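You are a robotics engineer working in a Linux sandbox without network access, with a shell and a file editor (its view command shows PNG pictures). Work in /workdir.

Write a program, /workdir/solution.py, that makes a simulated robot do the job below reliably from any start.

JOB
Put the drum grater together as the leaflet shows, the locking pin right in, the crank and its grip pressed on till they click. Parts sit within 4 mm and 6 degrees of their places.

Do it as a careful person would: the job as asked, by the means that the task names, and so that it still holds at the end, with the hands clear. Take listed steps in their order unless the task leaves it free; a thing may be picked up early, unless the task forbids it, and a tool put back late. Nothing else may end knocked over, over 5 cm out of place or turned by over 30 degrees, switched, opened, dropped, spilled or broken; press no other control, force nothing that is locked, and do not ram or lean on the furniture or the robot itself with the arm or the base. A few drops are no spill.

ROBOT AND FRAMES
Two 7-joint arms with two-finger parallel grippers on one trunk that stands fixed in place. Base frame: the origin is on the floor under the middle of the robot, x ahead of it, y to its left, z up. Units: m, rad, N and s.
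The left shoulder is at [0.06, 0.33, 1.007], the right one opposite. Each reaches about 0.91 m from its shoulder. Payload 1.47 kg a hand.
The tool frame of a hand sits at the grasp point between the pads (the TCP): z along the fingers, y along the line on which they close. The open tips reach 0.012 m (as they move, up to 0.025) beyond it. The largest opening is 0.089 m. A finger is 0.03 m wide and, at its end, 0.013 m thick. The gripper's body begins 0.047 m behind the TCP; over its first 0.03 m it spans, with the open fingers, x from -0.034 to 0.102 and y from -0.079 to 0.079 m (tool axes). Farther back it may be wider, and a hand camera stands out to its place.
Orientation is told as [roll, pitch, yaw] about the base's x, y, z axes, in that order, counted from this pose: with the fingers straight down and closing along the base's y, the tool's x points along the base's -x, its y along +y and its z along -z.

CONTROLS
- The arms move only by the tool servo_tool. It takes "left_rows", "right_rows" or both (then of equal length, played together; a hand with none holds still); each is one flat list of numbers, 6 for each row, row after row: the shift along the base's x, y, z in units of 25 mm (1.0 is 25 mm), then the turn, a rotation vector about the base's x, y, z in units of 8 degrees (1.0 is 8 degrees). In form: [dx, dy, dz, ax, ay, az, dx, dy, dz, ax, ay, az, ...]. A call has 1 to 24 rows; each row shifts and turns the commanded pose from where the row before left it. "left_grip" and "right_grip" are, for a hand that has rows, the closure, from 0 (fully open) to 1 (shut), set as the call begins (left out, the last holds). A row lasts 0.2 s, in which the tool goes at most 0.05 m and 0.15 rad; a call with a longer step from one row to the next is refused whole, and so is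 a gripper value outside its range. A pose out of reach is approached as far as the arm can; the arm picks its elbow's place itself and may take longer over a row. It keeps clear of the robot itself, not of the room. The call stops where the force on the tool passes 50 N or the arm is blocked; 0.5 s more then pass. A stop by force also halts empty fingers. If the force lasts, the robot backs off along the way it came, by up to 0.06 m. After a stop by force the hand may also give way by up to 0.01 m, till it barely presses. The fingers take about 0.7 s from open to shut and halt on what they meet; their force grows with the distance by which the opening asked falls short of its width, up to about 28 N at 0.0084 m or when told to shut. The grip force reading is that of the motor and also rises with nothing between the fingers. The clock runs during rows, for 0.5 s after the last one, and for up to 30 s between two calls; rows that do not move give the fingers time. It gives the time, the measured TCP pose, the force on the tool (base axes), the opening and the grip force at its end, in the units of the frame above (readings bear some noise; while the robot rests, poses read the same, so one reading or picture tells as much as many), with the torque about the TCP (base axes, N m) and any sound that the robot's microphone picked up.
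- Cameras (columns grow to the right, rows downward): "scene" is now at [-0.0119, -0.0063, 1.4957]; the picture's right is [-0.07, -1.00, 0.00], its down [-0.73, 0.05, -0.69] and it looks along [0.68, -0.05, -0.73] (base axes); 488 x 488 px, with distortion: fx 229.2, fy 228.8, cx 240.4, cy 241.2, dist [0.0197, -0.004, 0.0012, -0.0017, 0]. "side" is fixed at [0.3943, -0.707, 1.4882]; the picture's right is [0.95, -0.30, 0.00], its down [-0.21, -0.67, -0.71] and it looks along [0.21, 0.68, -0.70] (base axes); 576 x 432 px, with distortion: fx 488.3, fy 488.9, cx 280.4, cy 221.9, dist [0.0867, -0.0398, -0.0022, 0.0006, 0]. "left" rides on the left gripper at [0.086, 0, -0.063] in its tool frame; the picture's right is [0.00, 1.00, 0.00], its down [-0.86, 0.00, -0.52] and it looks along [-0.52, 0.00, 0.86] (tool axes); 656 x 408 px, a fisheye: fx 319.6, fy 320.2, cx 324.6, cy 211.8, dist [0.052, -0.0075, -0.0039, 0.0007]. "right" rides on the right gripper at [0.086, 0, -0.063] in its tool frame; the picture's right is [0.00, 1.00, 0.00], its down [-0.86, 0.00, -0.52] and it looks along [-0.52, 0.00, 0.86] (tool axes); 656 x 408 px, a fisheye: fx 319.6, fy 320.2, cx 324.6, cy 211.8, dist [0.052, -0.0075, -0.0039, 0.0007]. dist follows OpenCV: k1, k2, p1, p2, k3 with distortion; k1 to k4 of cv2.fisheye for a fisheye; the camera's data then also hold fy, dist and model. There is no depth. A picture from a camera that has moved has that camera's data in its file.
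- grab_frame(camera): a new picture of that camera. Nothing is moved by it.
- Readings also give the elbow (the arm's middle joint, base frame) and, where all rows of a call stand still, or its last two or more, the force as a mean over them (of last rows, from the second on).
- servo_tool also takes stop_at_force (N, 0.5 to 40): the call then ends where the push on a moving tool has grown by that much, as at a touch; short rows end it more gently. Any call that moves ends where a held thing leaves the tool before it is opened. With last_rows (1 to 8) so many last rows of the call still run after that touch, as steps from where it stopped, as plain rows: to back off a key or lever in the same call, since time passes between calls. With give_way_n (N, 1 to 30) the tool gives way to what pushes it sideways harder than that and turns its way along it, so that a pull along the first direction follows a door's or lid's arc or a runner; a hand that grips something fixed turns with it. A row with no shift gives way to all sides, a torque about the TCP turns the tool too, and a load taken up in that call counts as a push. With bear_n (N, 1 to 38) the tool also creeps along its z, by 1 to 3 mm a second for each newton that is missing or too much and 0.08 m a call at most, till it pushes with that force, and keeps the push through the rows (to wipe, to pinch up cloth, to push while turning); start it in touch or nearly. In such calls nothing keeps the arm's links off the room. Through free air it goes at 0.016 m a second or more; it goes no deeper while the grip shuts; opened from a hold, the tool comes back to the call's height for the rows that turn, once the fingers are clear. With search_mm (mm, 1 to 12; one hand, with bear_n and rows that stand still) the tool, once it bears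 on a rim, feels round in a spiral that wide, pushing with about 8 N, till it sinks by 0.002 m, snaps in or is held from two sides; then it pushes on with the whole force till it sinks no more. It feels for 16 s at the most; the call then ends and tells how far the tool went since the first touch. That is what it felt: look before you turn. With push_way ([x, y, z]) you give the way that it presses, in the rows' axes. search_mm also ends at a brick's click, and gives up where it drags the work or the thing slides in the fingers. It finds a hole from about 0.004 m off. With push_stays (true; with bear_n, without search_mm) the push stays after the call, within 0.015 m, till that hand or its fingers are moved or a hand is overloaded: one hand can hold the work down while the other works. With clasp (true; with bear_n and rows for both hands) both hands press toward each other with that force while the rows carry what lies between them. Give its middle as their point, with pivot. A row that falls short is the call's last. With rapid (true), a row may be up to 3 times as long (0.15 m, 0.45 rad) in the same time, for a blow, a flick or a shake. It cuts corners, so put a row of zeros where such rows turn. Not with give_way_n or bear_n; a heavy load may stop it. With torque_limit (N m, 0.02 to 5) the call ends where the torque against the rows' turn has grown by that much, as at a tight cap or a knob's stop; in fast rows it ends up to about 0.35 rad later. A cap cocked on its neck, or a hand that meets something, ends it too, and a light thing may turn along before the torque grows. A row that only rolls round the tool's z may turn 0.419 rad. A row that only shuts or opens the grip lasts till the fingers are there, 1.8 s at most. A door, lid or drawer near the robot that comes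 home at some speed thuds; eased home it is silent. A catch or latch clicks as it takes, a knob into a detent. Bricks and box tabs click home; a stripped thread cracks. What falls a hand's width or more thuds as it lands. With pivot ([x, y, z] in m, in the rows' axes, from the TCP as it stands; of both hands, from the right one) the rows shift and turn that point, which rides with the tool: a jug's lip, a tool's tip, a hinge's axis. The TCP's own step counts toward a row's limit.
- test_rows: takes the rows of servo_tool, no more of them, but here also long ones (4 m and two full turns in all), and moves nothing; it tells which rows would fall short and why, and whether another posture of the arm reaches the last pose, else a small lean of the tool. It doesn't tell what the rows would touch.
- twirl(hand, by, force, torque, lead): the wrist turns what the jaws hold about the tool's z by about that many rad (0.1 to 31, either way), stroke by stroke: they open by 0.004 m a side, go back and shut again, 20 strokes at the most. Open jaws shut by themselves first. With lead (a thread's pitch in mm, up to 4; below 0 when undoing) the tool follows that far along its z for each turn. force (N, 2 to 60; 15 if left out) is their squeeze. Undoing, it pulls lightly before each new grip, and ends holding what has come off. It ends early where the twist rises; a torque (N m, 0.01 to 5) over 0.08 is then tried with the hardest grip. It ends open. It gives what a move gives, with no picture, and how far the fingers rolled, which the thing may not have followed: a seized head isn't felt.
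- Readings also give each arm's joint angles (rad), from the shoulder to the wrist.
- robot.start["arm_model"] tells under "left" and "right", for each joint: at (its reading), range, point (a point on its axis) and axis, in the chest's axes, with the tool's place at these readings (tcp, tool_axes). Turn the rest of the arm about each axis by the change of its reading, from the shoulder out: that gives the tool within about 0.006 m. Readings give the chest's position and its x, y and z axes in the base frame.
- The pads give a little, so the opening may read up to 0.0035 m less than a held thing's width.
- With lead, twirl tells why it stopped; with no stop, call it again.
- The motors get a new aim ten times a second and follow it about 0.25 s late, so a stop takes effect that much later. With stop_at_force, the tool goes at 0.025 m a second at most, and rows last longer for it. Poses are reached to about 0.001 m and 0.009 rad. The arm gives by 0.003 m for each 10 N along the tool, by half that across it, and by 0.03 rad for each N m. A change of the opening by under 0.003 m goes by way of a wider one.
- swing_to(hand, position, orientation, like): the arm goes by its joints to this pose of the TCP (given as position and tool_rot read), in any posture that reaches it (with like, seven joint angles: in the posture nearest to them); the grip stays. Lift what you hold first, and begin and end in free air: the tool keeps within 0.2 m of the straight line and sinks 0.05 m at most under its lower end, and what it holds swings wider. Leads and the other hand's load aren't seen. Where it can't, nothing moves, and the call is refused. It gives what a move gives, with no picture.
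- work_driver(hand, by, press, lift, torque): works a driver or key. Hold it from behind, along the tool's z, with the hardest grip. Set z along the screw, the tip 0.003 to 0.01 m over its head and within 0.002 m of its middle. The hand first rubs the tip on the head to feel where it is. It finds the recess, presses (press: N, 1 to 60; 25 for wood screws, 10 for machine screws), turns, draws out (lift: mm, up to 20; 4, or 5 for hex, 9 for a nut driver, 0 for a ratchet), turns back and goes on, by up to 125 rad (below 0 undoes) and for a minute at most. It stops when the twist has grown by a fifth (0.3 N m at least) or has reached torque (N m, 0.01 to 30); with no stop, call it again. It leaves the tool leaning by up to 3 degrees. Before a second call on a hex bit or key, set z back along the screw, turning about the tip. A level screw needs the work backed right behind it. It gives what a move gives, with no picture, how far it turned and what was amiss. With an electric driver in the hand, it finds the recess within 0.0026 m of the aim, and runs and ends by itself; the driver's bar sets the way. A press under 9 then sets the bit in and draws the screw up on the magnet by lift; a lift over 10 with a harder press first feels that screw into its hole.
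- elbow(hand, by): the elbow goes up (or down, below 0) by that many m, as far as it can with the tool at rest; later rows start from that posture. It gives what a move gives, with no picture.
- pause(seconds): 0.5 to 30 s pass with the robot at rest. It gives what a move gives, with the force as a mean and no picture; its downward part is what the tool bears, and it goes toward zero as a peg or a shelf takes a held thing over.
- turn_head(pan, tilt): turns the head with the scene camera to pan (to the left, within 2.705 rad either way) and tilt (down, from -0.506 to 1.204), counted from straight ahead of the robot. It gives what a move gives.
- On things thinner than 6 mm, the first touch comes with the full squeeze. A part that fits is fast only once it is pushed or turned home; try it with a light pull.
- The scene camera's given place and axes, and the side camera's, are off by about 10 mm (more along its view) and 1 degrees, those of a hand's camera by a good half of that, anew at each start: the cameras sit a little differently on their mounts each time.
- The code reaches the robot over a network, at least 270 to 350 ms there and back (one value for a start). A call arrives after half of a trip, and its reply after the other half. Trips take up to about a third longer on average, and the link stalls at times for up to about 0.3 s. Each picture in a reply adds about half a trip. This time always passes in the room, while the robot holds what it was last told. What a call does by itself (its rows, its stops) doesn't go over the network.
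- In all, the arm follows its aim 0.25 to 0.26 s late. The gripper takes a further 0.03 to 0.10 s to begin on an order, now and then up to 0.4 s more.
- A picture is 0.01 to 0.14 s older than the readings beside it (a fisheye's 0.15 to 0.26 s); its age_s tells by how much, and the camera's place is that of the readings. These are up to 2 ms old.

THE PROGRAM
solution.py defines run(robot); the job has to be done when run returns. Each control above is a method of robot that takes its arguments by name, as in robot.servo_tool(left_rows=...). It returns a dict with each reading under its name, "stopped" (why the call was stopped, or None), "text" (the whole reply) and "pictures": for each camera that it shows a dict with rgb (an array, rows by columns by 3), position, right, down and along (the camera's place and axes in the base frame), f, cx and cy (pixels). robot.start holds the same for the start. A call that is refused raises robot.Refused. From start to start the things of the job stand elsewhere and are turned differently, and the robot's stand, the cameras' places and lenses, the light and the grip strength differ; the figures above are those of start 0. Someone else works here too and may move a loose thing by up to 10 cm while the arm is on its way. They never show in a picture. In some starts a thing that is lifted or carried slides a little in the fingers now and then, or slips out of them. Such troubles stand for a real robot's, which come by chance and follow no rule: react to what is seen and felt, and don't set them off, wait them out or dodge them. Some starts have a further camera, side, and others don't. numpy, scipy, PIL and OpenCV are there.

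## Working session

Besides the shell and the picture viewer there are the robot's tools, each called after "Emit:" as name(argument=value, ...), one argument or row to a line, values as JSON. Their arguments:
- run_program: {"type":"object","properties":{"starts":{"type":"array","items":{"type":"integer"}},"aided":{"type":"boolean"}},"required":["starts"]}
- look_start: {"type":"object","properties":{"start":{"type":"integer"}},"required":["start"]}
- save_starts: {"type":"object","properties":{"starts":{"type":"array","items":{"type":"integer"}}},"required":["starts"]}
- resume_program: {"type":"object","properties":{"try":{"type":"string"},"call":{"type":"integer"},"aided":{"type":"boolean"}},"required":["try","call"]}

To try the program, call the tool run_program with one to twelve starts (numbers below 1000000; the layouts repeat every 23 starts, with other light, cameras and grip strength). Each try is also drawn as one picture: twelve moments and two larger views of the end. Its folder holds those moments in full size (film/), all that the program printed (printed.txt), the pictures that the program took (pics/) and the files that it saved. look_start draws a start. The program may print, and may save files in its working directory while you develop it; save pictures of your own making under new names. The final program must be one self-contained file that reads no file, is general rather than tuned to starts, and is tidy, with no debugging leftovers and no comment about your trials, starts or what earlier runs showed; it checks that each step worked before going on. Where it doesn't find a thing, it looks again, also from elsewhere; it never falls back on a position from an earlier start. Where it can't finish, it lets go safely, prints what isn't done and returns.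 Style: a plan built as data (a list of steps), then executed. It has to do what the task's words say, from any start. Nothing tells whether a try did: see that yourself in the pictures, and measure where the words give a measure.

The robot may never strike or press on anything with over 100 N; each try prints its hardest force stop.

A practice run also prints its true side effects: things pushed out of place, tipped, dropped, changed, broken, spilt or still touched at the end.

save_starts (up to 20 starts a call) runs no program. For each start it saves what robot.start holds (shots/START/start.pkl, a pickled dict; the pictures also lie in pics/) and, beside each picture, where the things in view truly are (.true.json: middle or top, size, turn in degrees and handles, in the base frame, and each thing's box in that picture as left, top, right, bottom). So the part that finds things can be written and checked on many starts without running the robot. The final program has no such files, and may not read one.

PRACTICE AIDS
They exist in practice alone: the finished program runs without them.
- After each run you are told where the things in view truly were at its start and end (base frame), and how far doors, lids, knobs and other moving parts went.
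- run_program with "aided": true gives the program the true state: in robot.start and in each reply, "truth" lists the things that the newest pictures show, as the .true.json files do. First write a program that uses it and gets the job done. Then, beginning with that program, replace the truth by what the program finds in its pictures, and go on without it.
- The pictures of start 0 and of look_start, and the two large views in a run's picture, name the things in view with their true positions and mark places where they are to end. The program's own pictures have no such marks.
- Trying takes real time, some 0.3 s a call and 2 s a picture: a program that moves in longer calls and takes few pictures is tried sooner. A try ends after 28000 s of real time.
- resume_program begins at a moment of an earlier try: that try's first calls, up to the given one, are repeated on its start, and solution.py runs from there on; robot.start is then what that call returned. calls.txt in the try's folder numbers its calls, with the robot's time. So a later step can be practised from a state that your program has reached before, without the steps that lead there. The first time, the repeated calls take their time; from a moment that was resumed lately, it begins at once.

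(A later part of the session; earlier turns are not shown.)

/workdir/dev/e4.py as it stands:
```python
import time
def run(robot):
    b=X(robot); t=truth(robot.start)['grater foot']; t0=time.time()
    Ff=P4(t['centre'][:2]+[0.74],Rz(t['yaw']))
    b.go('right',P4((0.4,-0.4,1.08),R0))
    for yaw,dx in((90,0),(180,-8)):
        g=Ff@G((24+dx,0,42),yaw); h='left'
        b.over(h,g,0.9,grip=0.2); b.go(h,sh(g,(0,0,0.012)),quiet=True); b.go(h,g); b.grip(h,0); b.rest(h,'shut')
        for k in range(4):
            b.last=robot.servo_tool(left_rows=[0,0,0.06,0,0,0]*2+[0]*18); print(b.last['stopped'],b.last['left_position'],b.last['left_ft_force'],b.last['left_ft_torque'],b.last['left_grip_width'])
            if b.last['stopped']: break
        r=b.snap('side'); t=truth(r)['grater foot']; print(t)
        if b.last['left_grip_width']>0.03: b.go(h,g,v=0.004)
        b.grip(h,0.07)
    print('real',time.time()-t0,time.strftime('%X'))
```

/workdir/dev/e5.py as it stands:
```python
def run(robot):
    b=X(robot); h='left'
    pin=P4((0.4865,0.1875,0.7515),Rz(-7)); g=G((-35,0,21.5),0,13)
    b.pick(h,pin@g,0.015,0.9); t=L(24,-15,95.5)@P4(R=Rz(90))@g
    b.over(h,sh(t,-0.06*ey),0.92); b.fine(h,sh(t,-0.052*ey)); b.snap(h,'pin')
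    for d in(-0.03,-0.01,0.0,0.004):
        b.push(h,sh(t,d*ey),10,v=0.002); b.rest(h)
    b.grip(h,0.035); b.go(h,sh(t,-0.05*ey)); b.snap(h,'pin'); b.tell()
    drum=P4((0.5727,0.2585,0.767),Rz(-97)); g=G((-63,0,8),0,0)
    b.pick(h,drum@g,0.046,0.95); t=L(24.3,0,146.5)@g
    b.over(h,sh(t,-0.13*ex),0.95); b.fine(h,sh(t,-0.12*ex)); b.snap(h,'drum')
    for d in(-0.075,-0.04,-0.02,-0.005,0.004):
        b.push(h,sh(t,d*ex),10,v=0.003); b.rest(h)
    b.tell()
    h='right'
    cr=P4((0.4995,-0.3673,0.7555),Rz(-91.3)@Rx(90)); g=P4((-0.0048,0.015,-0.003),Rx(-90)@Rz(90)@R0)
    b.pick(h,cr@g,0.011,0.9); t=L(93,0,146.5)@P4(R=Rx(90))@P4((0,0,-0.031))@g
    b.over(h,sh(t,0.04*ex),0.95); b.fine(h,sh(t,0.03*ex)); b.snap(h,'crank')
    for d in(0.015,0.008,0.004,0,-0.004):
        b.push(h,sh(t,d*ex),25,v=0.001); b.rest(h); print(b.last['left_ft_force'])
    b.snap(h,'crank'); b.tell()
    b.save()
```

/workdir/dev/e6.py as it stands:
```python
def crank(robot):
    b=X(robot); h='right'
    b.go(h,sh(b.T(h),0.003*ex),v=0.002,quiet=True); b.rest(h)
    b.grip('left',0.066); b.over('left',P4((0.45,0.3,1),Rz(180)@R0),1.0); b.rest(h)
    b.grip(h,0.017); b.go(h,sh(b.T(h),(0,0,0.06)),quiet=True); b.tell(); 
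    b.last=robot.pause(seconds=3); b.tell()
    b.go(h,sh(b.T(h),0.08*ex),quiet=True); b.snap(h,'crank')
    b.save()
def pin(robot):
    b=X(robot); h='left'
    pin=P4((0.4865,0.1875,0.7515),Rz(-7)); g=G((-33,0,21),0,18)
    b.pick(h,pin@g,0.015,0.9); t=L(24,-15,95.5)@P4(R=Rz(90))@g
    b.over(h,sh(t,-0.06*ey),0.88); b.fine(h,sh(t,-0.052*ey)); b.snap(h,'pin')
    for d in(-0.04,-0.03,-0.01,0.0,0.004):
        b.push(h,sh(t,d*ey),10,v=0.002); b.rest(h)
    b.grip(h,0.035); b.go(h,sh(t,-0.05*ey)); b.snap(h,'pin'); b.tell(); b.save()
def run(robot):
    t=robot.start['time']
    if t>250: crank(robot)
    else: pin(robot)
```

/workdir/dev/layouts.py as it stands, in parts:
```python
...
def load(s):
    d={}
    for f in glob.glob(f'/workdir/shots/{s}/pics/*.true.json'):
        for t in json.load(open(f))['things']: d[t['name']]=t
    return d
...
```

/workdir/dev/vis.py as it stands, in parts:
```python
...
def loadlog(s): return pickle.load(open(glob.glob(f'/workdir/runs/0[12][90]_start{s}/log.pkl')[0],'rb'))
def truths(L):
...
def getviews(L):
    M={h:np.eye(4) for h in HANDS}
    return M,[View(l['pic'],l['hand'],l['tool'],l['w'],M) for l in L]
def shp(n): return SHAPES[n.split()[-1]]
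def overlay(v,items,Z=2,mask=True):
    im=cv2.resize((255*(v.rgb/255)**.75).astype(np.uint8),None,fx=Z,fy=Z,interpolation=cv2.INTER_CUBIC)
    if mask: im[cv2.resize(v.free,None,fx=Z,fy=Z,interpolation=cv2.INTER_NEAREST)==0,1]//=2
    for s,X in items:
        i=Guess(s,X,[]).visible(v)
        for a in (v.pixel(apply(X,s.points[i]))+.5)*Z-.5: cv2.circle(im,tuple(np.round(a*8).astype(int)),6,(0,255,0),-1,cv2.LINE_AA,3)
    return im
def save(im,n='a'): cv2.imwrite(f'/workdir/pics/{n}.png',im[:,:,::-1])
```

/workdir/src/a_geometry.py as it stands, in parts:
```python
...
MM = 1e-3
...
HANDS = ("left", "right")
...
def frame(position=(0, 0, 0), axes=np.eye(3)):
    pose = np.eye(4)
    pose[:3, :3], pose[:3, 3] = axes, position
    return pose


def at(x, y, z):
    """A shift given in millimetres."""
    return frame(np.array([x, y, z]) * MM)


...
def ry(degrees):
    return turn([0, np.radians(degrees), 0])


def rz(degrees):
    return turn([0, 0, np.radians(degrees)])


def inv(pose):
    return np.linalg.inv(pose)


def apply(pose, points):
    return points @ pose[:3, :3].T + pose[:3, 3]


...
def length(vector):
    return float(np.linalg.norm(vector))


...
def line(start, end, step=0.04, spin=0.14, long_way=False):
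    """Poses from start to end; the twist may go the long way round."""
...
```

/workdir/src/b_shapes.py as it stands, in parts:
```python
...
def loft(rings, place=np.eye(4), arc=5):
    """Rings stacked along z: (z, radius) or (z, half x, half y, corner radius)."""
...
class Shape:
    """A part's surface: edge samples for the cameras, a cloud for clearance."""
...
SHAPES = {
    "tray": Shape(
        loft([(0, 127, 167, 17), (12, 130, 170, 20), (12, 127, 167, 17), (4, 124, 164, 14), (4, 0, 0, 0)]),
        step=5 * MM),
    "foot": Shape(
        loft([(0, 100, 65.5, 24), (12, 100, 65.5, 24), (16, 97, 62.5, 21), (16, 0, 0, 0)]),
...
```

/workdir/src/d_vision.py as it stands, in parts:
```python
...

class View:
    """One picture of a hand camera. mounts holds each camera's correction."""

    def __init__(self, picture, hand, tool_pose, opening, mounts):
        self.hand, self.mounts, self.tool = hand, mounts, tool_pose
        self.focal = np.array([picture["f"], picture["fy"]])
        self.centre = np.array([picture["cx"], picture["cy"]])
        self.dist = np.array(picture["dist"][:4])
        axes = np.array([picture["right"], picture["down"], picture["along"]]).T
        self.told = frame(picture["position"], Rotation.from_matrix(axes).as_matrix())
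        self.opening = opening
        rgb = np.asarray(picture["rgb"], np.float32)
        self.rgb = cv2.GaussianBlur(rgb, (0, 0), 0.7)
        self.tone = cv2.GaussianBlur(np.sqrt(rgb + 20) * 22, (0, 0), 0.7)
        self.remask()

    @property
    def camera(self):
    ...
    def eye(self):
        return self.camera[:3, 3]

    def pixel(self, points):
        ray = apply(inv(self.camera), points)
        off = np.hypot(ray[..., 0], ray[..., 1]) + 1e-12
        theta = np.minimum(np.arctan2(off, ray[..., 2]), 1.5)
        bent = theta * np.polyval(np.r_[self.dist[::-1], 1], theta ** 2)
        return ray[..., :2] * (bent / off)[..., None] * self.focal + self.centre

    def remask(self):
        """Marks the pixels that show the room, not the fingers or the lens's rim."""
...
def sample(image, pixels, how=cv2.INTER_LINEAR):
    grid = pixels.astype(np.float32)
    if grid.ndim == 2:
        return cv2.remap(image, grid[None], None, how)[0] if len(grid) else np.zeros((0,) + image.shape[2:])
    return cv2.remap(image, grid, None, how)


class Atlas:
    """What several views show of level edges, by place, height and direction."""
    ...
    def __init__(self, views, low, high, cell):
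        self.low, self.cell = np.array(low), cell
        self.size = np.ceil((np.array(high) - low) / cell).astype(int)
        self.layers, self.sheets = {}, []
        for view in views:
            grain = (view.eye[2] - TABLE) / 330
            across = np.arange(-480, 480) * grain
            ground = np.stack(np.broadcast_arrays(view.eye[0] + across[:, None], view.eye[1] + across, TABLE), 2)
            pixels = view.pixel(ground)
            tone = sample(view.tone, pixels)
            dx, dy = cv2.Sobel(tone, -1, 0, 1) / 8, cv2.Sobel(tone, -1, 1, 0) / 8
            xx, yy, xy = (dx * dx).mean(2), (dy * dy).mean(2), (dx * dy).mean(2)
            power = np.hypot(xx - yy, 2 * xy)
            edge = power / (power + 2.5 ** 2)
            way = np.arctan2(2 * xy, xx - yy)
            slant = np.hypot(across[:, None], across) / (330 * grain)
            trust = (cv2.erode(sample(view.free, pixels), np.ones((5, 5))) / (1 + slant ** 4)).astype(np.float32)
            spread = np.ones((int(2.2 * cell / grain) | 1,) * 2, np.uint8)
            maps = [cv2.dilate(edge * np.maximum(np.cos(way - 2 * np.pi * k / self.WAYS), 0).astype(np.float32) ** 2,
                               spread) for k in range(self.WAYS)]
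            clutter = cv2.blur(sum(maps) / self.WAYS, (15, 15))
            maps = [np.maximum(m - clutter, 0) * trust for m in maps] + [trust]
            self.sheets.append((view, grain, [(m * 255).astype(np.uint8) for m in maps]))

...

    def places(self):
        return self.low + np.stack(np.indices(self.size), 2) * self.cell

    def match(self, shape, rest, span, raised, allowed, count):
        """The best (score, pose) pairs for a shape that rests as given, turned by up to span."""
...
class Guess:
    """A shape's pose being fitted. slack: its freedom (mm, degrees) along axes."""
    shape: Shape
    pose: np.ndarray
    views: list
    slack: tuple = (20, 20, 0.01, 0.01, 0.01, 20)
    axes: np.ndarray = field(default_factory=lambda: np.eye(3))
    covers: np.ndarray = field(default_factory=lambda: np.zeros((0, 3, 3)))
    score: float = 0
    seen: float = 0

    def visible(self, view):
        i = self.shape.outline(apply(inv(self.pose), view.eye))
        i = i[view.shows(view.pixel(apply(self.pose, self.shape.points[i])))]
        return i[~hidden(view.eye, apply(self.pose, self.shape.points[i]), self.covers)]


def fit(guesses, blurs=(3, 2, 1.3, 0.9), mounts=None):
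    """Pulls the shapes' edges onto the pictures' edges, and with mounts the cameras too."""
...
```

View /workdir/pics/a.png

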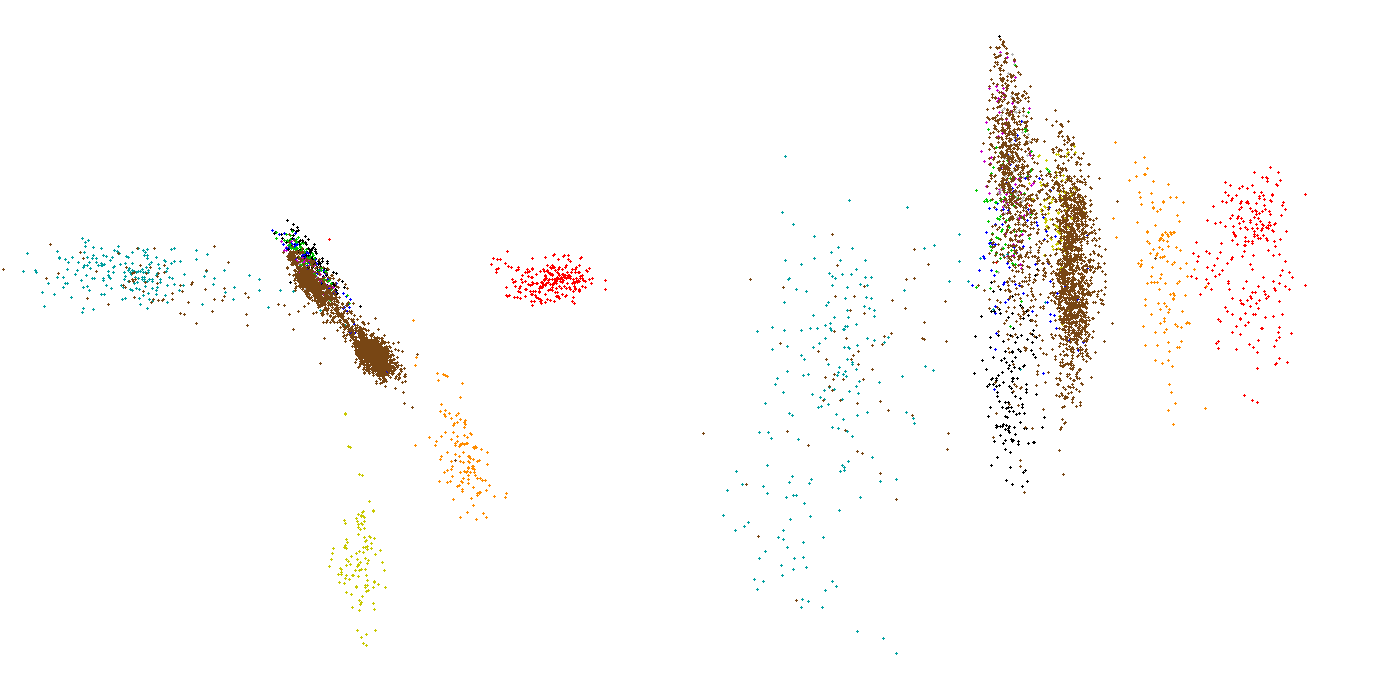

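```bash
cd /workdir/dev; cat > t6.py <<'E'
from vis import *
for s in range(23,46):
    L=loadlog(s); T={t['name']:t for l in L for t in l['truth']}
    if s==23: print(list(T)); [print(T[k]) for k in T if 'leaf' in k or 'table' in k or 'crank'==k.split()[-1]]
    lf=[t for k,t in T.items() if 'leaf' in k][0]
    print(s,lf['centre'],lf.get('yaw'),lf.get('tilt'),'trays',[T[k]['centre'][:2]+[T[k]['yaw']] for k in T if 'tray' in k],[(k,t['tilt']) for k,t in T.items() if 1<t.get('tilt',0)<80 and 'leaf' not in k])
E
python t6.py; grep -n "pin\|drum\|crank" e3.py e4.py e5.py e6.py e7.py | cut -c1-260 | head -30
```

```text
['grater foot', 'catch tub', 'grater column', 'grater housing', 'locking pin', 'grater drum', 'feed hopper', 'food pusher', 'grater crank', 'crank grip', 'crank tray', 'drum tray', 'grater leaflet', 'processor work bowl']
{'name': 'grater crank', 'centre': [0.641, -0.292, 0.756], 'size': [0.085, 0.023, 0.046], 'yaw': -13.0, 'tilt': 90, 'foot_top_z': [0.744, 0.767]}
{'name': 'grater leaflet', 'centre': [1.044, -0.02, 0.873], 'size': [0.42, 0.193, 0.265], 'yaw': -93.0, 'tilt': 0, 'foot_top_z': [0.74, 1.005]}
23 [1.044, -0.02, 0.873] -93.0 0 trays [[0.724, -0.35, -103.0], [0.706, 0.309, -85.0]] []
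24 [1.067, -0.112, 0.873] -88.0 0 trays [[0.759, 0.209, -97.0], [0.736, -0.438, -85.0]] []
25 [0.991, -0.145, 0.873] -93.0 0 trays [[0.643, -0.371, -91.0], [0.655, 0.266, -98.0]] []
26 [0.979, -0.086, 0.873] -85.0 0 trays [[0.648, 0.255, -97.0], [0.655, -0.389, -84.0]] []
27 [0.993, -0.008, 0.873] -93.0 0 trays [[0.645, -0.408, -95.0], [0.639, 0.202, -96.0]] []
28 [0.905, -0.072, 0.873] -91.0 0 trays [[0.582, 0.223, -89.0], [0.616, -0.332, -89.0]] []
29 [0.935, 0.126, 0.873] -86.0 0 trays [[0.587, -0.236, -88.0], [0.605, 0.343, -93.0]] []
30 [1.013, -0.114, 0.873] -91.0 0 trays [[0.624, 0.214, -90.0], [0.68, -0.444, -112.0]] []
31 [0.997, -0.054, 0.873] -85.0 0 trays [[0.646, -0.344, -82.0], [0.631, 0.293, -89.0]] []
32 [1.063, 0.026, 0.873] -88.0 0 trays [[0.691, -0.337, -96.0], [0.678, 0.316, -89.0]] []
33 [0.95, -0.063, 0.873] -89.0 0 trays [[0.607, -0.353, -88.0], [0.605, 0.213, -83.0]] []
34 [0.925, -0.063, 0.873] -84.0 0 trays [[0.587, 0.251, -97.0], [0.593, -0.407, -91.0]] []
35 [0.975, -0.037, 0.873] -92.0 0 trays [[0.66, 0.257, -76.0], [0.624, -0.403, -91.0]] []
36 [0.999, -0.101, 0.873] -92.0 0 trays [[0.642, 0.189, -86.0], [0.664, -0.46, -77.0]] []
37 [1.004, 0.003, 0.873] -90.0 0 trays [[0.65, 0.293, -89.0], [0.66, -0.351, -80.0]] []
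38 [1.013, -0.02, 0.873] -86.0 0 trays [[0.695, -0.214, -90.0], [0.678, 0.385, -89.0]] []
39 [0.963, 0.11, 0.873] -90.0 0 trays [[0.579, -0.239, -88.0], [0.62, 0.408, -90.0]] []
40 [0.948, 0.024, 0.873] -96.0 0 trays [[0.618, -0.233, -88.0], [0.589, 0.346, -91.0]] []
41 [0.958, -0.146, 0.873] -88.0 0 trays [[0.595, -0.364, -90.0], [0.603, 0.234, -87.0]] []
42 [0.997, -0.146, 0.873] -87.0 0 trays [[0.666, 0.196, -80.0], [0.663, -0.441, -90.0]] []
43 [1.0, -0.079, 0.873] -96.0 0 trays [[0.653, -0.274, -91.0], [0.648, 0.34, -79.0]] []
44 [0.954, -0.059, 0.873] -86.0 0 trays [[0.592, -0.331, -84.0], [0.613, 0.29, -98.0]] []
45 [1.011, -0.147, 0.873] -91.0 0 trays [[0.659, 0.184, -88.0], [0.646, -0.457, -79.0]] []
e5.py:3:    pin=P4((0.4865,0.1875,0.7515),Rz(-7)); g=G((-35,0,21.5),0,13)
e5.py:4:    b.pick(h,pin@g,0.015,0.9); t=L(24,-15,95.5)@P4(R=Rz(90))@g
e5.py:5:    b.over(h,sh(t,-0.06*ey),0.92); b.fine(h,sh(t,-0.052*ey)); b.snap(h,'pin')
e5.py:8:    b.grip(h,0.035); b.go(h,sh(t,-0.05*ey)); b.snap(h,'pin'); b.tell()
e5.py:9:    drum=P4((0.5727,0.2585,0.767),Rz(-97)); g=G((-63,0,8),0,0)
e5.py:10:    b.pick(h,drum@g,0.046,0.95); t=L(24.3,0,146.5)@g
e5.py:11:    b.over(h,sh(t,-0.13*ex),0.95); b.fine(h,sh(t,-0.12*ex)); b.snap(h,'drum')
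e5.py:18:    b.over(h,sh(t,0.04*ex),0.95); b.fine(h,sh(t,0.03*ex)); b.snap(h,'crank')
e5.py:21:    b.snap(h,'crank'); b.tell()
e6.py:1:def crank(robot):
e6.py:7:    b.go(h,sh(b.T(h),0.08*ex),quiet=True); b.snap(h,'crank')
e6.py:9:def pin(robot):
e6.py:11:    pin=P4((0.4865,0.1875,0.7515),Rz(-7)); g=G((-33,0,21),0,18)
e6.py:12:    b.pick(h,pin@g,0.015,0.9); t=L(24,-15,95.5)@P4(R=Rz(90))@g
e6.py:13:    b.over(h,sh(t,-0.06*ey),0.88); b.fine(h,sh(t,-0.052*ey)); b.snap(h,'pin')
e6.py:16:    b.grip(h,0.035); b.go(h,sh(t,-0.05*ey)); b.snap(h,'pin'); b.tell(); b.save()
e6.py:19:    if t>250: crank(robot)
e6.py:20:    else: pin(robot)
```

```bash
cd /workdir; ls runs/014_start11 runs/014_start11/film | head -40; ls runs/011_start11/pics | head -30
```

```text
runs/014_start11:
calls.txt
film
film.png
log.pkl
pics
printed.txt
solution.py

runs/014_start11/film:
00_302s.png
01_302s.png
02_319s.png
03_319s.png
04_319s.png
05_336s.png
06_336s.png
07_356s.png
08_356s.png
09_356s.png
10_368s.png
11_368s.png
129_left.json
129_left.png
145_left.json
145_left.png
148_side.json
148_side.png
```

```bash
cd /workdir/dev; sed -n 12,21p e5.py; cat > t7.py <<'E'
from vis import *
def leaf(a=210,d0=96.5,top=265,d1=-20):
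    r=np.array([[(-d0,-a,0),(-d0,a,0)]])
    return np.array([[-d0,-a,0],[-d0,a,0],[-d1,a,top],[-d1,-a,top],[d0,a,0],[d0,-a,0]])*MM
ims=[]
for s,k in ((28,4),(28,5),(29,7),(40,6)):
    L=loadlog(s); M,V=getviews(L); M.update(pickle.load(open('cal.pkl','rb'))[s]); T={t['name']:t for l in L for t in l['truth']}['grater leaflet']
    P=frame([*T['centre'][:2],.74])@rz(T['yaw']+90); v=V[k]; im=overlay(v,[],1,False)
    c=apply(P,leaf())
    for i,j in ((0,1),(1,2),(2,3),(3,0),(1,4),(0,5)):
        for a in v.pixel(c[i]+(c[j]-c[i])*np.linspace(0,1,30)[:,None]): cv2.circle(im,tuple(np.round(a).astype(int)),1,(0,255,0),-1)
    ims.append(im)
side=cv2.imread('/workdir/runs/014_start11/film/07_356s.png')[:,:,::-1]; sc=cv2.imread('/workdir/start0/pics/000_side.png')[:,:,::-1]
save(np.vstack([np.hstack(ims[:2]),np.hstack(ims[2:]),np.hstack([cv2.resize(side,(656,492)),cv2.resize(sc,(656,492))])]))
E
python t7.py
```

```text
    for d in(-0.075,-0.04,-0.02,-0.005,0.004):
        b.push(h,sh(t,d*ex),10,v=0.003); b.rest(h)
    b.tell()
    h='right'
    cr=P4((0.4995,-0.3673,0.7555),Rz(-91.3)@Rx(90)); g=P4((-0.0048,0.015,-0.003),Rx(-90)@Rz(90)@R0)
    b.pick(h,cr@g,0.011,0.9); t=L(93,0,146.5)@P4(R=Rx(90))@P4((0,0,-0.031))@g
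    b.over(h,sh(t,0.04*ex),0.95); b.fine(h,sh(t,0.03*ex)); b.snap(h,'crank')
    for d in(0.015,0.008,0.004,0,-0.004):
        b.push(h,sh(t,d*ex),25,v=0.001); b.rest(h); print(b.last['left_ft_force'])
    b.snap(h,'crank'); b.tell()
```

View /workdir/pics/a.png

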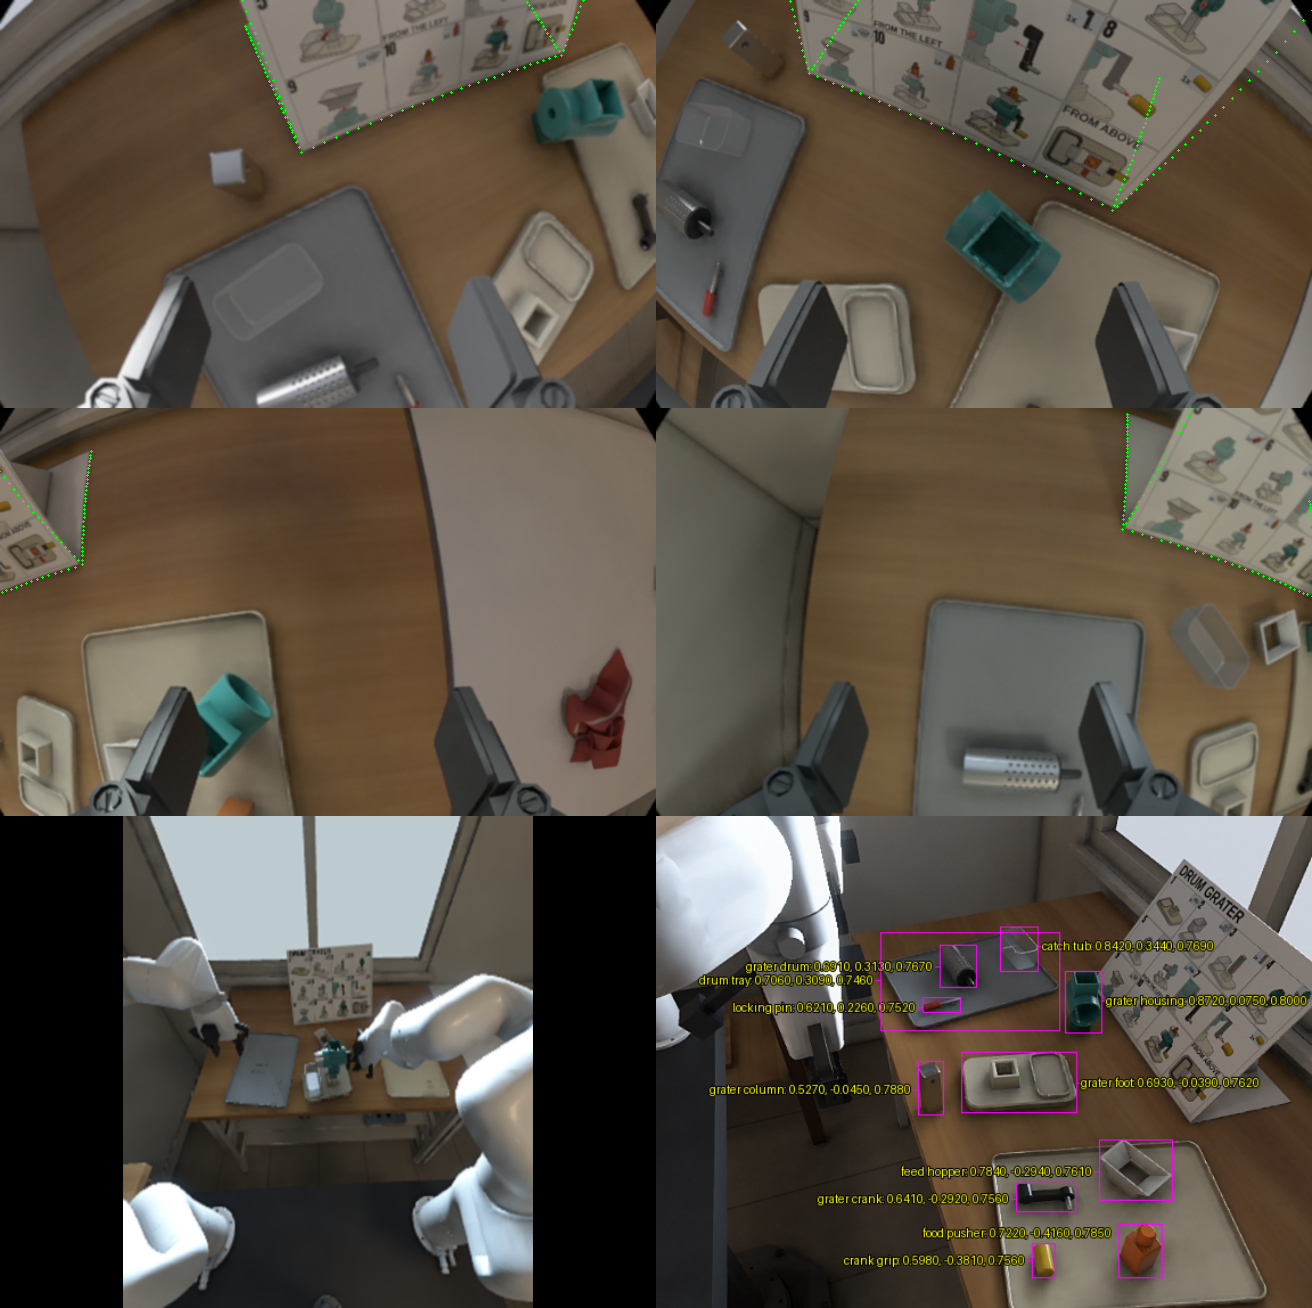

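```bash
cd /workdir/dev; cat > t8.py <<'E'
from vis import *
CAL=pickle.load(open('cal.pkl','rb')); T=[]
xs=np.arange(1.15,0.25,-0.0045); ys=np.arange(0.9,-0.9,-0.0045)
G=np.stack(np.broadcast_arrays(xs[:,None],ys[None],0.74),2)
for s in range(23,47):
    if s>45: T.append(T[-1]*0); continue
    L=loadlog(s); M,V=getviews(L); M.update(CAL[s]); tot=0; W=0
    for v in V:
        px=v.pixel(G); w=sample(v.free,px)/(np.linalg.norm(G-v.eye,axis=2)**8); tot=tot+sample(v.rgb,px)*w[...,None]; W=W+w
    im=(255*(tot/(W[...,None]+1e-9)/255)**.7).astype(np.uint8).copy()
    for y in (0.7,0.6,-0.6,-.7): cv2.line(im,(int((0.9-y)/.0045),0),(int((0.9-y)/.0045),200),(0,255,0),1)
    cv2.line(im,(0,int((1.15-.4)/.0045)),(400,int((1.15-.4)/.0045)),(0,255,0),1)
    cv2.putText(im,str(s),(4,16),0,.6,(0,255,0),2); T.append(im)
save(np.vstack([np.hstack(T[i:i+4]) for i in range(0,24,4)]))
E
python t8.py
```

```text
(no output)
```

View /workdir/pics/a.png

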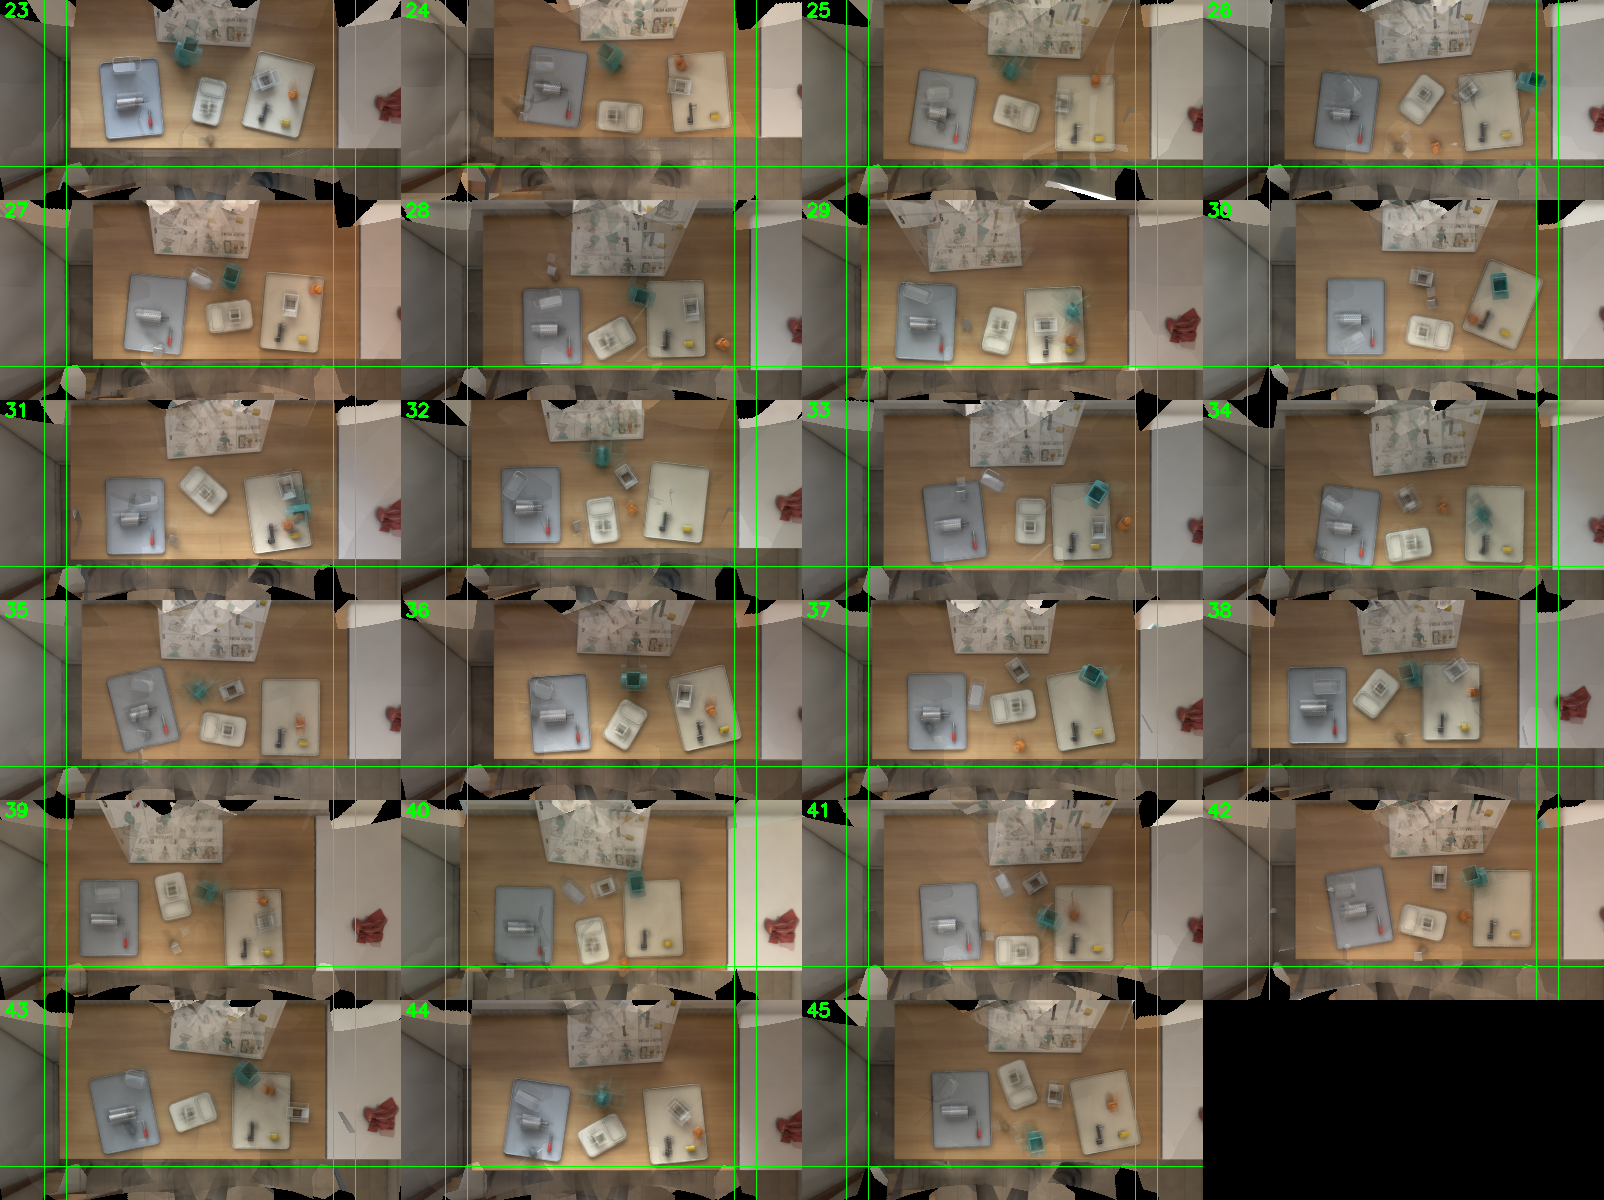

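```bash
cd /workdir; python - <<'E'
import re
p='src/b_shapes.py'; s=open(p).read()
s=s.replace('''    "foot": Shape(''','''    "leaflet": Shape(
        loft([(0, 0, 0, 0), (0, 1, 210, 0), (325, 1, 210, 0), (325, 0, 0, 0)], ry(35), arc=0),
        step=7 * MM),
    "foot": Shape(''')
open(p,'w').write(s)
p='src/d_vision.py'; s=open(p).read()
s=s.replace('''class View:''','''COLOURS = {"grey": (0.04, -0.08), "wood": (0.28, -0.42), "red": (1.0, -0.12), "teal": (-0.67, -0.09),
           "orange": (0.65, -0.83), "yellow": (0.24, -1.25)}


class View:''')
s=s.replace('''        self.remask()

''','''        chroma = np.log(self.rgb[..., ::2] + 8) - np.log(self.rgb[..., 1:2] + 8)
        nearest = np.argmin([np.sum((chroma - c) ** 2, 2) for c in COLOURS.values()], 0)
        self.painted = {name: (nearest == k).astype(np.uint8) for k, name in enumerate(COLOURS)}
        self.remask()

''',1)
s=s.replace('''    def places(self):''','''    def painted(self, colour, z):
        """The share of the views that show this colour, by place at height z."""
        votes = seen = 0
        for view in self.views:
            pixels = view.pixel(np.dstack([self.places(), np.full(self.size, z)]))
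            free = sample(view.free, pixels, cv2.INTER_NEAREST)
            votes, seen = votes + free * sample(view.painted[colour], pixels), seen + free
        return votes / np.maximum(seen, 1)

    def places(self):''')
s=s.replace('''        self.layers, self.sheets = {}, []''','''        self.views, self.layers, self.sheets = views, {}, []''')
s=s.replace('''    seen: float = 0
''','''    seen: float = 0

    @property
    def evidence(self):
        return (self.score - 0.3) * self.seen
''')
open(p,'w').write(s)
E
cd dev; cat > t9.py <<'E'
from vis import *
CAL=pickle.load(open('cal.pkl','rb'))
for s in map(int,sys.argv[1:]):
    L=loadlog(s); M,V=getviews(L); M.update(CAL[s]); X=truths(L); t=time.time()
    for v in V: v.remask()
    T={t['name']:t for l in L for t in l['truth']}['grater leaflet']; P=frame([*T['centre'][:2],.74])@rz(T['yaw']+90)@at(-96.5,0,0)
    A=Atlas(V,(0.3,-0.75),(1.1,0.65),0.005); flat=np.zeros(A.size,bool); pl=A.places(); tx=(X['drum tray'][0,3]+X['crank tray'][0,3])/2
    C=A.match(SHAPES['leaflet'],rz(-20),40,flat,(pl[...,0]>tx+.12)&(pl[...,0]<tx+.36),3)
    G=[Guess(SHAPES['leaflet'],p,V) for sc,p in C]; fit(G,(8,6,4,3,2))
    out=[f'{c[0]:.2f} {g.score:.2f} {(inv(P)@g.pose)[:2,3]*1e3}' for c,g in zip(C[:2],G)]
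    for n,f in (('column',rz(90)),('housing',rz(180)),('grip',rz(180)),('foot',rz(180))):
        G=[Guess(SHAPES[n],X[n]@k,V) for k in (np.eye(4),f)]; fit(G,(2,1.3,.9,.9))
        out.append(f'{n[:3]} {G[0].score:.2f} {G[0].evidence-G[1].evidence:.1f}')
    print(s,' | '.join(out),flush=True)
E
(python t9.py $(seq 23 33) > /tmp/a.txt &  python t9.py $(seq 34 45) > /tmp/b.txt; wait); cat /tmp/a.txt /tmp/b.txt
```

```text
23 0.14 0.71 [ 3.95 -0.26] | 0.12 0.54 [  -3.31 -213.03] | col 0.67 24.2 | hou 0.71 138.9 | gri 0.70 9.1 | foo 0.67 897.4
24 0.15 0.72 [ 6.5  -0.99] | 0.12 0.47 [ -0.63 160.37] | col 0.65 9.5 | hou 0.66 168.4 | gri 0.75 14.0 | foo 0.64 800.0
25 0.17 0.72 [ 2.23 -1.97] | 0.12 0.54 [   4.   -165.35] | col 0.54 15.3 | hou 0.71 160.7 | gri 0.70 15.8 | foo 0.65 862.0
26 0.18 0.77 [ 2.8  -2.19] | 0.13 0.50 [   6.54 -117.7 ] | col 0.68 13.7 | hou 0.67 49.4 | gri 0.75 16.0 | foo 0.66 795.6
27 0.16 0.76 [ 3.25 -4.87] | 0.12 0.55 [  5.42 150.63] | col 0.62 17.4 | hou 0.70 99.8 | gri 0.72 21.5 | foo 0.66 774.0
28 0.17 0.67 [2.54 0.38] | 0.14 0.47 [  -5.08 -163.19] | col 0.58 23.6 | hou 0.66 145.5 | gri 0.72 -4.0 | foo 0.64 734.2
29 0.19 0.71 [3.73 3.53] | 0.14 0.56 [  6.75 155.74] | col 0.64 17.0 | hou 0.72 106.3 | gri 0.70 11.4 | foo 0.67 765.9
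30 0.18 0.78 [ 5.36 -1.11] | 0.13 0.51 [ 10.76 154.91] | col 0.62 24.3 | hou 0.67 72.9 | gri 0.74 19.3 | foo 0.63 768.6
31 0.18 0.77 [2.49 2.32] | 0.13 0.49 [  3.58 154.45] | col 0.65 19.4 | hou 0.65 101.7 | gri 0.71 2.5 | foo 0.67 838.1
32 0.16 0.65 [ 7.95 -1.79] | 0.11 0.47 [ 10.88 129.96] | col 0.67 17.3 | hou 0.74 202.8 | gri 0.76 12.1 | foo 0.70 902.0
33 0.18 0.75 [2.26 2.06] | 0.13 0.47 [   9.62 -171.09] | col 0.59 19.1 | hou 0.66 81.5 | gri 0.73 9.9 | foo 0.61 700.6
34 0.18 0.67 [  3.15 -11.94] | 0.13 0.35 [  5.32 125.83] | col 0.61 3.9 | hou 0.66 96.5 | gri 0.73 14.3 | foo 0.63 684.2
35 0.19 0.74 [ 3.53 -0.34] | 0.14 0.42 [  2.25 147.  ] | col 0.57 5.9 | hou 0.70 191.0 | gri 0.74 16.7 | foo 0.63 766.8
36 0.17 0.74 [3.52 0.64] | 0.12 0.54 [   3.26 -158.91] | col 0.62 22.1 | hou 0.70 146.7 | gri 0.76 17.6 | foo 0.64 668.5
37 0.18 0.78 [ 4.01 -4.34] | 0.13 0.54 [  6.23 150.56] | col 0.60 19.6 | hou 0.72 76.8 | gri 0.72 18.7 | foo 0.67 917.0
38 0.17 0.75 [ 4.07 -8.55] | 0.12 0.43 [  6.   128.63] | col 0.60 28.1 | hou 0.65 175.1 | gri 0.69 21.8 | foo 0.68 776.0
39 0.18 0.71 [3.23 0.26] | 0.14 0.38 [  11.29 -123.76] | col 0.65 18.1 | hou 0.66 194.2 | gri 0.75 11.5 | foo 0.64 715.5
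40 0.18 0.70 [ 2.53 -2.64] | 0.14 0.52 [  4.11 155.82] | col 0.61 4.5 | hou 0.63 108.1 | gri 0.67 11.7 | foo 0.60 736.5
41 0.17 0.76 [ 3.64 -4.  ] | 0.12 0.37 [  5.15 118.13] | col 0.64 16.1 | hou 0.64 124.0 | gri 0.73 11.8 | foo 0.64 628.5
42 0.18 0.78 [ 2.98 -3.23] | 0.14 0.48 [-20.92 250.05] | col 0.60 17.9 | hou 0.64 81.7 | gri 0.75 21.2 | foo 0.62 790.8
43 0.16 0.73 [3.78 1.21] | 0.13 0.57 [  4.4  165.42] | col 0.60 11.4 | hou 0.69 158.2 | gri 0.70 9.0 | foo 0.66 940.6
44 0.18 0.69 [ 4.4  -9.79] | 0.13 0.45 [  4.39 151.01] | col 0.66 2.7 | hou 0.68 217.2 | gri 0.74 -8.2 | foo 0.68 769.3
45 0.19 0.79 [ 2.92 -1.56] | 0.14 0.49 [ 10.12 150.25] | col 0.62 31.8 | hou 0.66 176.5 | gri 0.77 13.2 | foo 0.64 764.8
```

```bash
cd /workdir/dev; cat > t10.py <<'E'
from vis import *
L=pickle.load(open('/workdir/runs/006_start11/log.pkl','rb')); L=[l for l in L if l['cam'] in HANDS]
M={h:np.eye(4) for h in HANDS}; X=truths(L)
V=[View(l['pic'],l['cam'],frame(*l['pose'][l['cam']]),l['w'][l['cam']],M) for l in L]
G=[Guess(shp(n),x,V[::3],slack=(.3,.3,.01,.01,.01,.5)) for n,x in X.items()]; fit(G,(8,6,4,3,2,1.3),M)
X={n:g.pose for n,g in zip(X,G)}; pickle.dump((M,X),open('cal11.pkl','wb'))
for n,f in (('column',rz(90)),('grip',rz(180))):
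    for v in V:
        v.remask(); d=v.eye-apply(X[n],SHAPES[n].middle)
        if length(d)>.26: continue
        G=[Guess(SHAPES[n],X[n]@k,[v]) for k in (np.eye(4),f)]; fit(G,(2,1.3,.9,.9))
        if G[0].seen>20: print(n,X[n][:3,:3].T@d*1e3,f'{G[0].score:.2f} {G[0].seen:.0f} {G[0].evidence-G[1].evidence:.1f}',(G[0].pose-X[n])[:3,3]*1e3)
E
python t10.py
```

```text
column [  3.64 192.67  94.71] 0.62 74 0.0 [-0.9   0.18 -0.  ]
column [-163.69  124.75   91.9 ] 0.67 129 1.3 [-1.19  2.62 -0.  ]
column [-92.48 151.27 118.87] 0.66 84 -0.0 [-0.24  2.66 -0.  ]
column [-55.48  94.86 126.43] 0.75 96 4.5 [-0.21  1.31 -0.  ]
column [-124.15  151.71  125.31] 0.67 192 7.6 [-0.31  1.1  -0.  ]
column [-149.67  -23.53  124.14] 0.60 149 1.5 [-4.92  1.29 -0.  ]
column [-87.52  -4.67 176.02] 0.55 150 2.7 [-0.16 -0.01 -0.  ]
column [  4.36 -88.77 175.72] 0.58 161 6.4 [ 0.13  0.21 -0.  ]
column [ 87.18   4.3  176.34] 0.65 150 2.6 [ 0.47  0.05 -0.  ]
column [ -5.35  89.96 176.41] 0.70 161 4.0 [ 0.27 -0.08 -0.  ]
column [-168.21   -4.61   81.85] 0.59 141 1.1 [-1.99  0.87 -0.  ]
column [   3.13 -168.03   81.49] 0.58 153 4.8 [-0.37 -0.65 -0.  ]
column [170.09   5.47  81.89] 0.63 141 3.1 [ 1.4  -0.29 -0.  ]
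column [ -5.07 170.27  81.28] 0.67 152 5.7 [ 0.66  1.4  -0.  ]
column [-101.77 -105.48  124.5 ] 0.57 213 5.6 [ 0.01  0.13 -0.  ]
column [-206.65   65.39  129.42] 0.61 59 -0.0 [-2.12 -0.93 -0.  ]
grip [-97.54 -70.97 140.41] 0.81 91 15.7 [-0.22  0.32 -0.  ]
grip [-19.91 -28.27 140.3 ] 0.82 67 16.1 [-0.4   0.26  0.  ]
grip [-18.51  68.2  140.72] 0.72 70 8.9 [ 0.05  0.3  -0.  ]
grip [-94.79 114.64 142.31] 0.80 89 13.2 [ 0.39  0.25 -0.  ]
grip [-177.47   68.78  141.79] 0.83 79 8.8 [-0.13  0.6  -0.  ]
grip [-178.2   -26.48  140.21] 0.79 66 8.0 [-0.31  0.67 -0.  ]
grip [-96.53  35.55 169.05] 0.81 65 8.9 [ 0.37  0.29 -0.  ]
grip [  0.04 -91.95 136.91] 0.67 63 5.9 [-0.52  0.28 -0.  ]
grip [ 80.32 -47.27 140.41] 0.70 82 -0.6 [-0.37  0.1  -0.  ]
grip [ 80.4   43.6  141.12] 0.69 82 -1.3 [-0.07  0.08 -0.  ]
grip [  1.81  92.87 139.28] 0.70 63 4.3 [ 0.08  0.25 -0.  ]
grip [-78.87  44.63 137.9 ] 0.80 93 16.1 [ 0.03  0.21 -0.  ]
grip [-82.   -46.47 140.18] 0.83 93 18.2 [-0.23  0.11 -0.  ]
grip [  1.9   14.87 169.56] 0.63 63 4.2 [ 0.38  0.29 -0.  ]
```

```bash
cd /workdir/dev; cat >> vis.py <<'E'
def crop(v,s,X,size=330,draw=True,r=None):
    c=apply(X,s.middle); p=v.pixel(c); r=r or 1.15*s.radius/length(c-v.eye)*330; Z=size/(2*r)
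    A=np.array([[Z,0,size/2-Z*p[0]],[0,Z,size/2-Z*p[1]]]); im=cv2.warpAffine((255*(v.rgb/255)**.7).astype(np.uint8),A,(size,size),flags=cv2.INTER_CUBIC)
    if draw:
        for a in v.pixel(apply(X,s.points[Guess(s,X,[]).visible(v)]))@A[:,:2].T+A[:,2]: cv2.circle(im,tuple(np.round(a*8).astype(int)),7,(0,255,0),-1,cv2.LINE_AA,3)
    return im
def grid(T,n):
    T=T+[T[0]*0]*(-len(T)%n); return np.vstack([np.hstack(T[i:i+n]) for i in range(0,len(T),n)])
E
cat > t11.py <<'E'
from vis import *
L=pickle.load(open('/workdir/runs/006_start11/log.pkl','rb')); L=[l for l in L if l['cam'] in HANDS]
M,X=pickle.load(open('cal11.pkl','rb'))
V=[View(l['pic'],l['cam'],frame(*l['pose'][l['cam']]),l['w'][l['cam']],M) for l in L]; T=[]
for n,W in (('column',[(-150,-23,124),(4,-88,175),(-168,-4,82),(-102,-105,124)]),('grip',[(80,-47,140),(-82,-46,140)]),('pusher',[(80,0,140),(0,80,140),(-170,0,80),(100,100,120)])):
    for w in W:
        v=min(V,key=lambda v:length(X[n][:3,:3].T@(v.eye-apply(X[n],SHAPES[n].middle))*1e3-w)); T+=[crop(v,SHAPES[n],X[n],draw=False),crop(v,SHAPES[n],X[n])]
save(grid(T,4))
E
python t11.py
```

```text
(no output)
```

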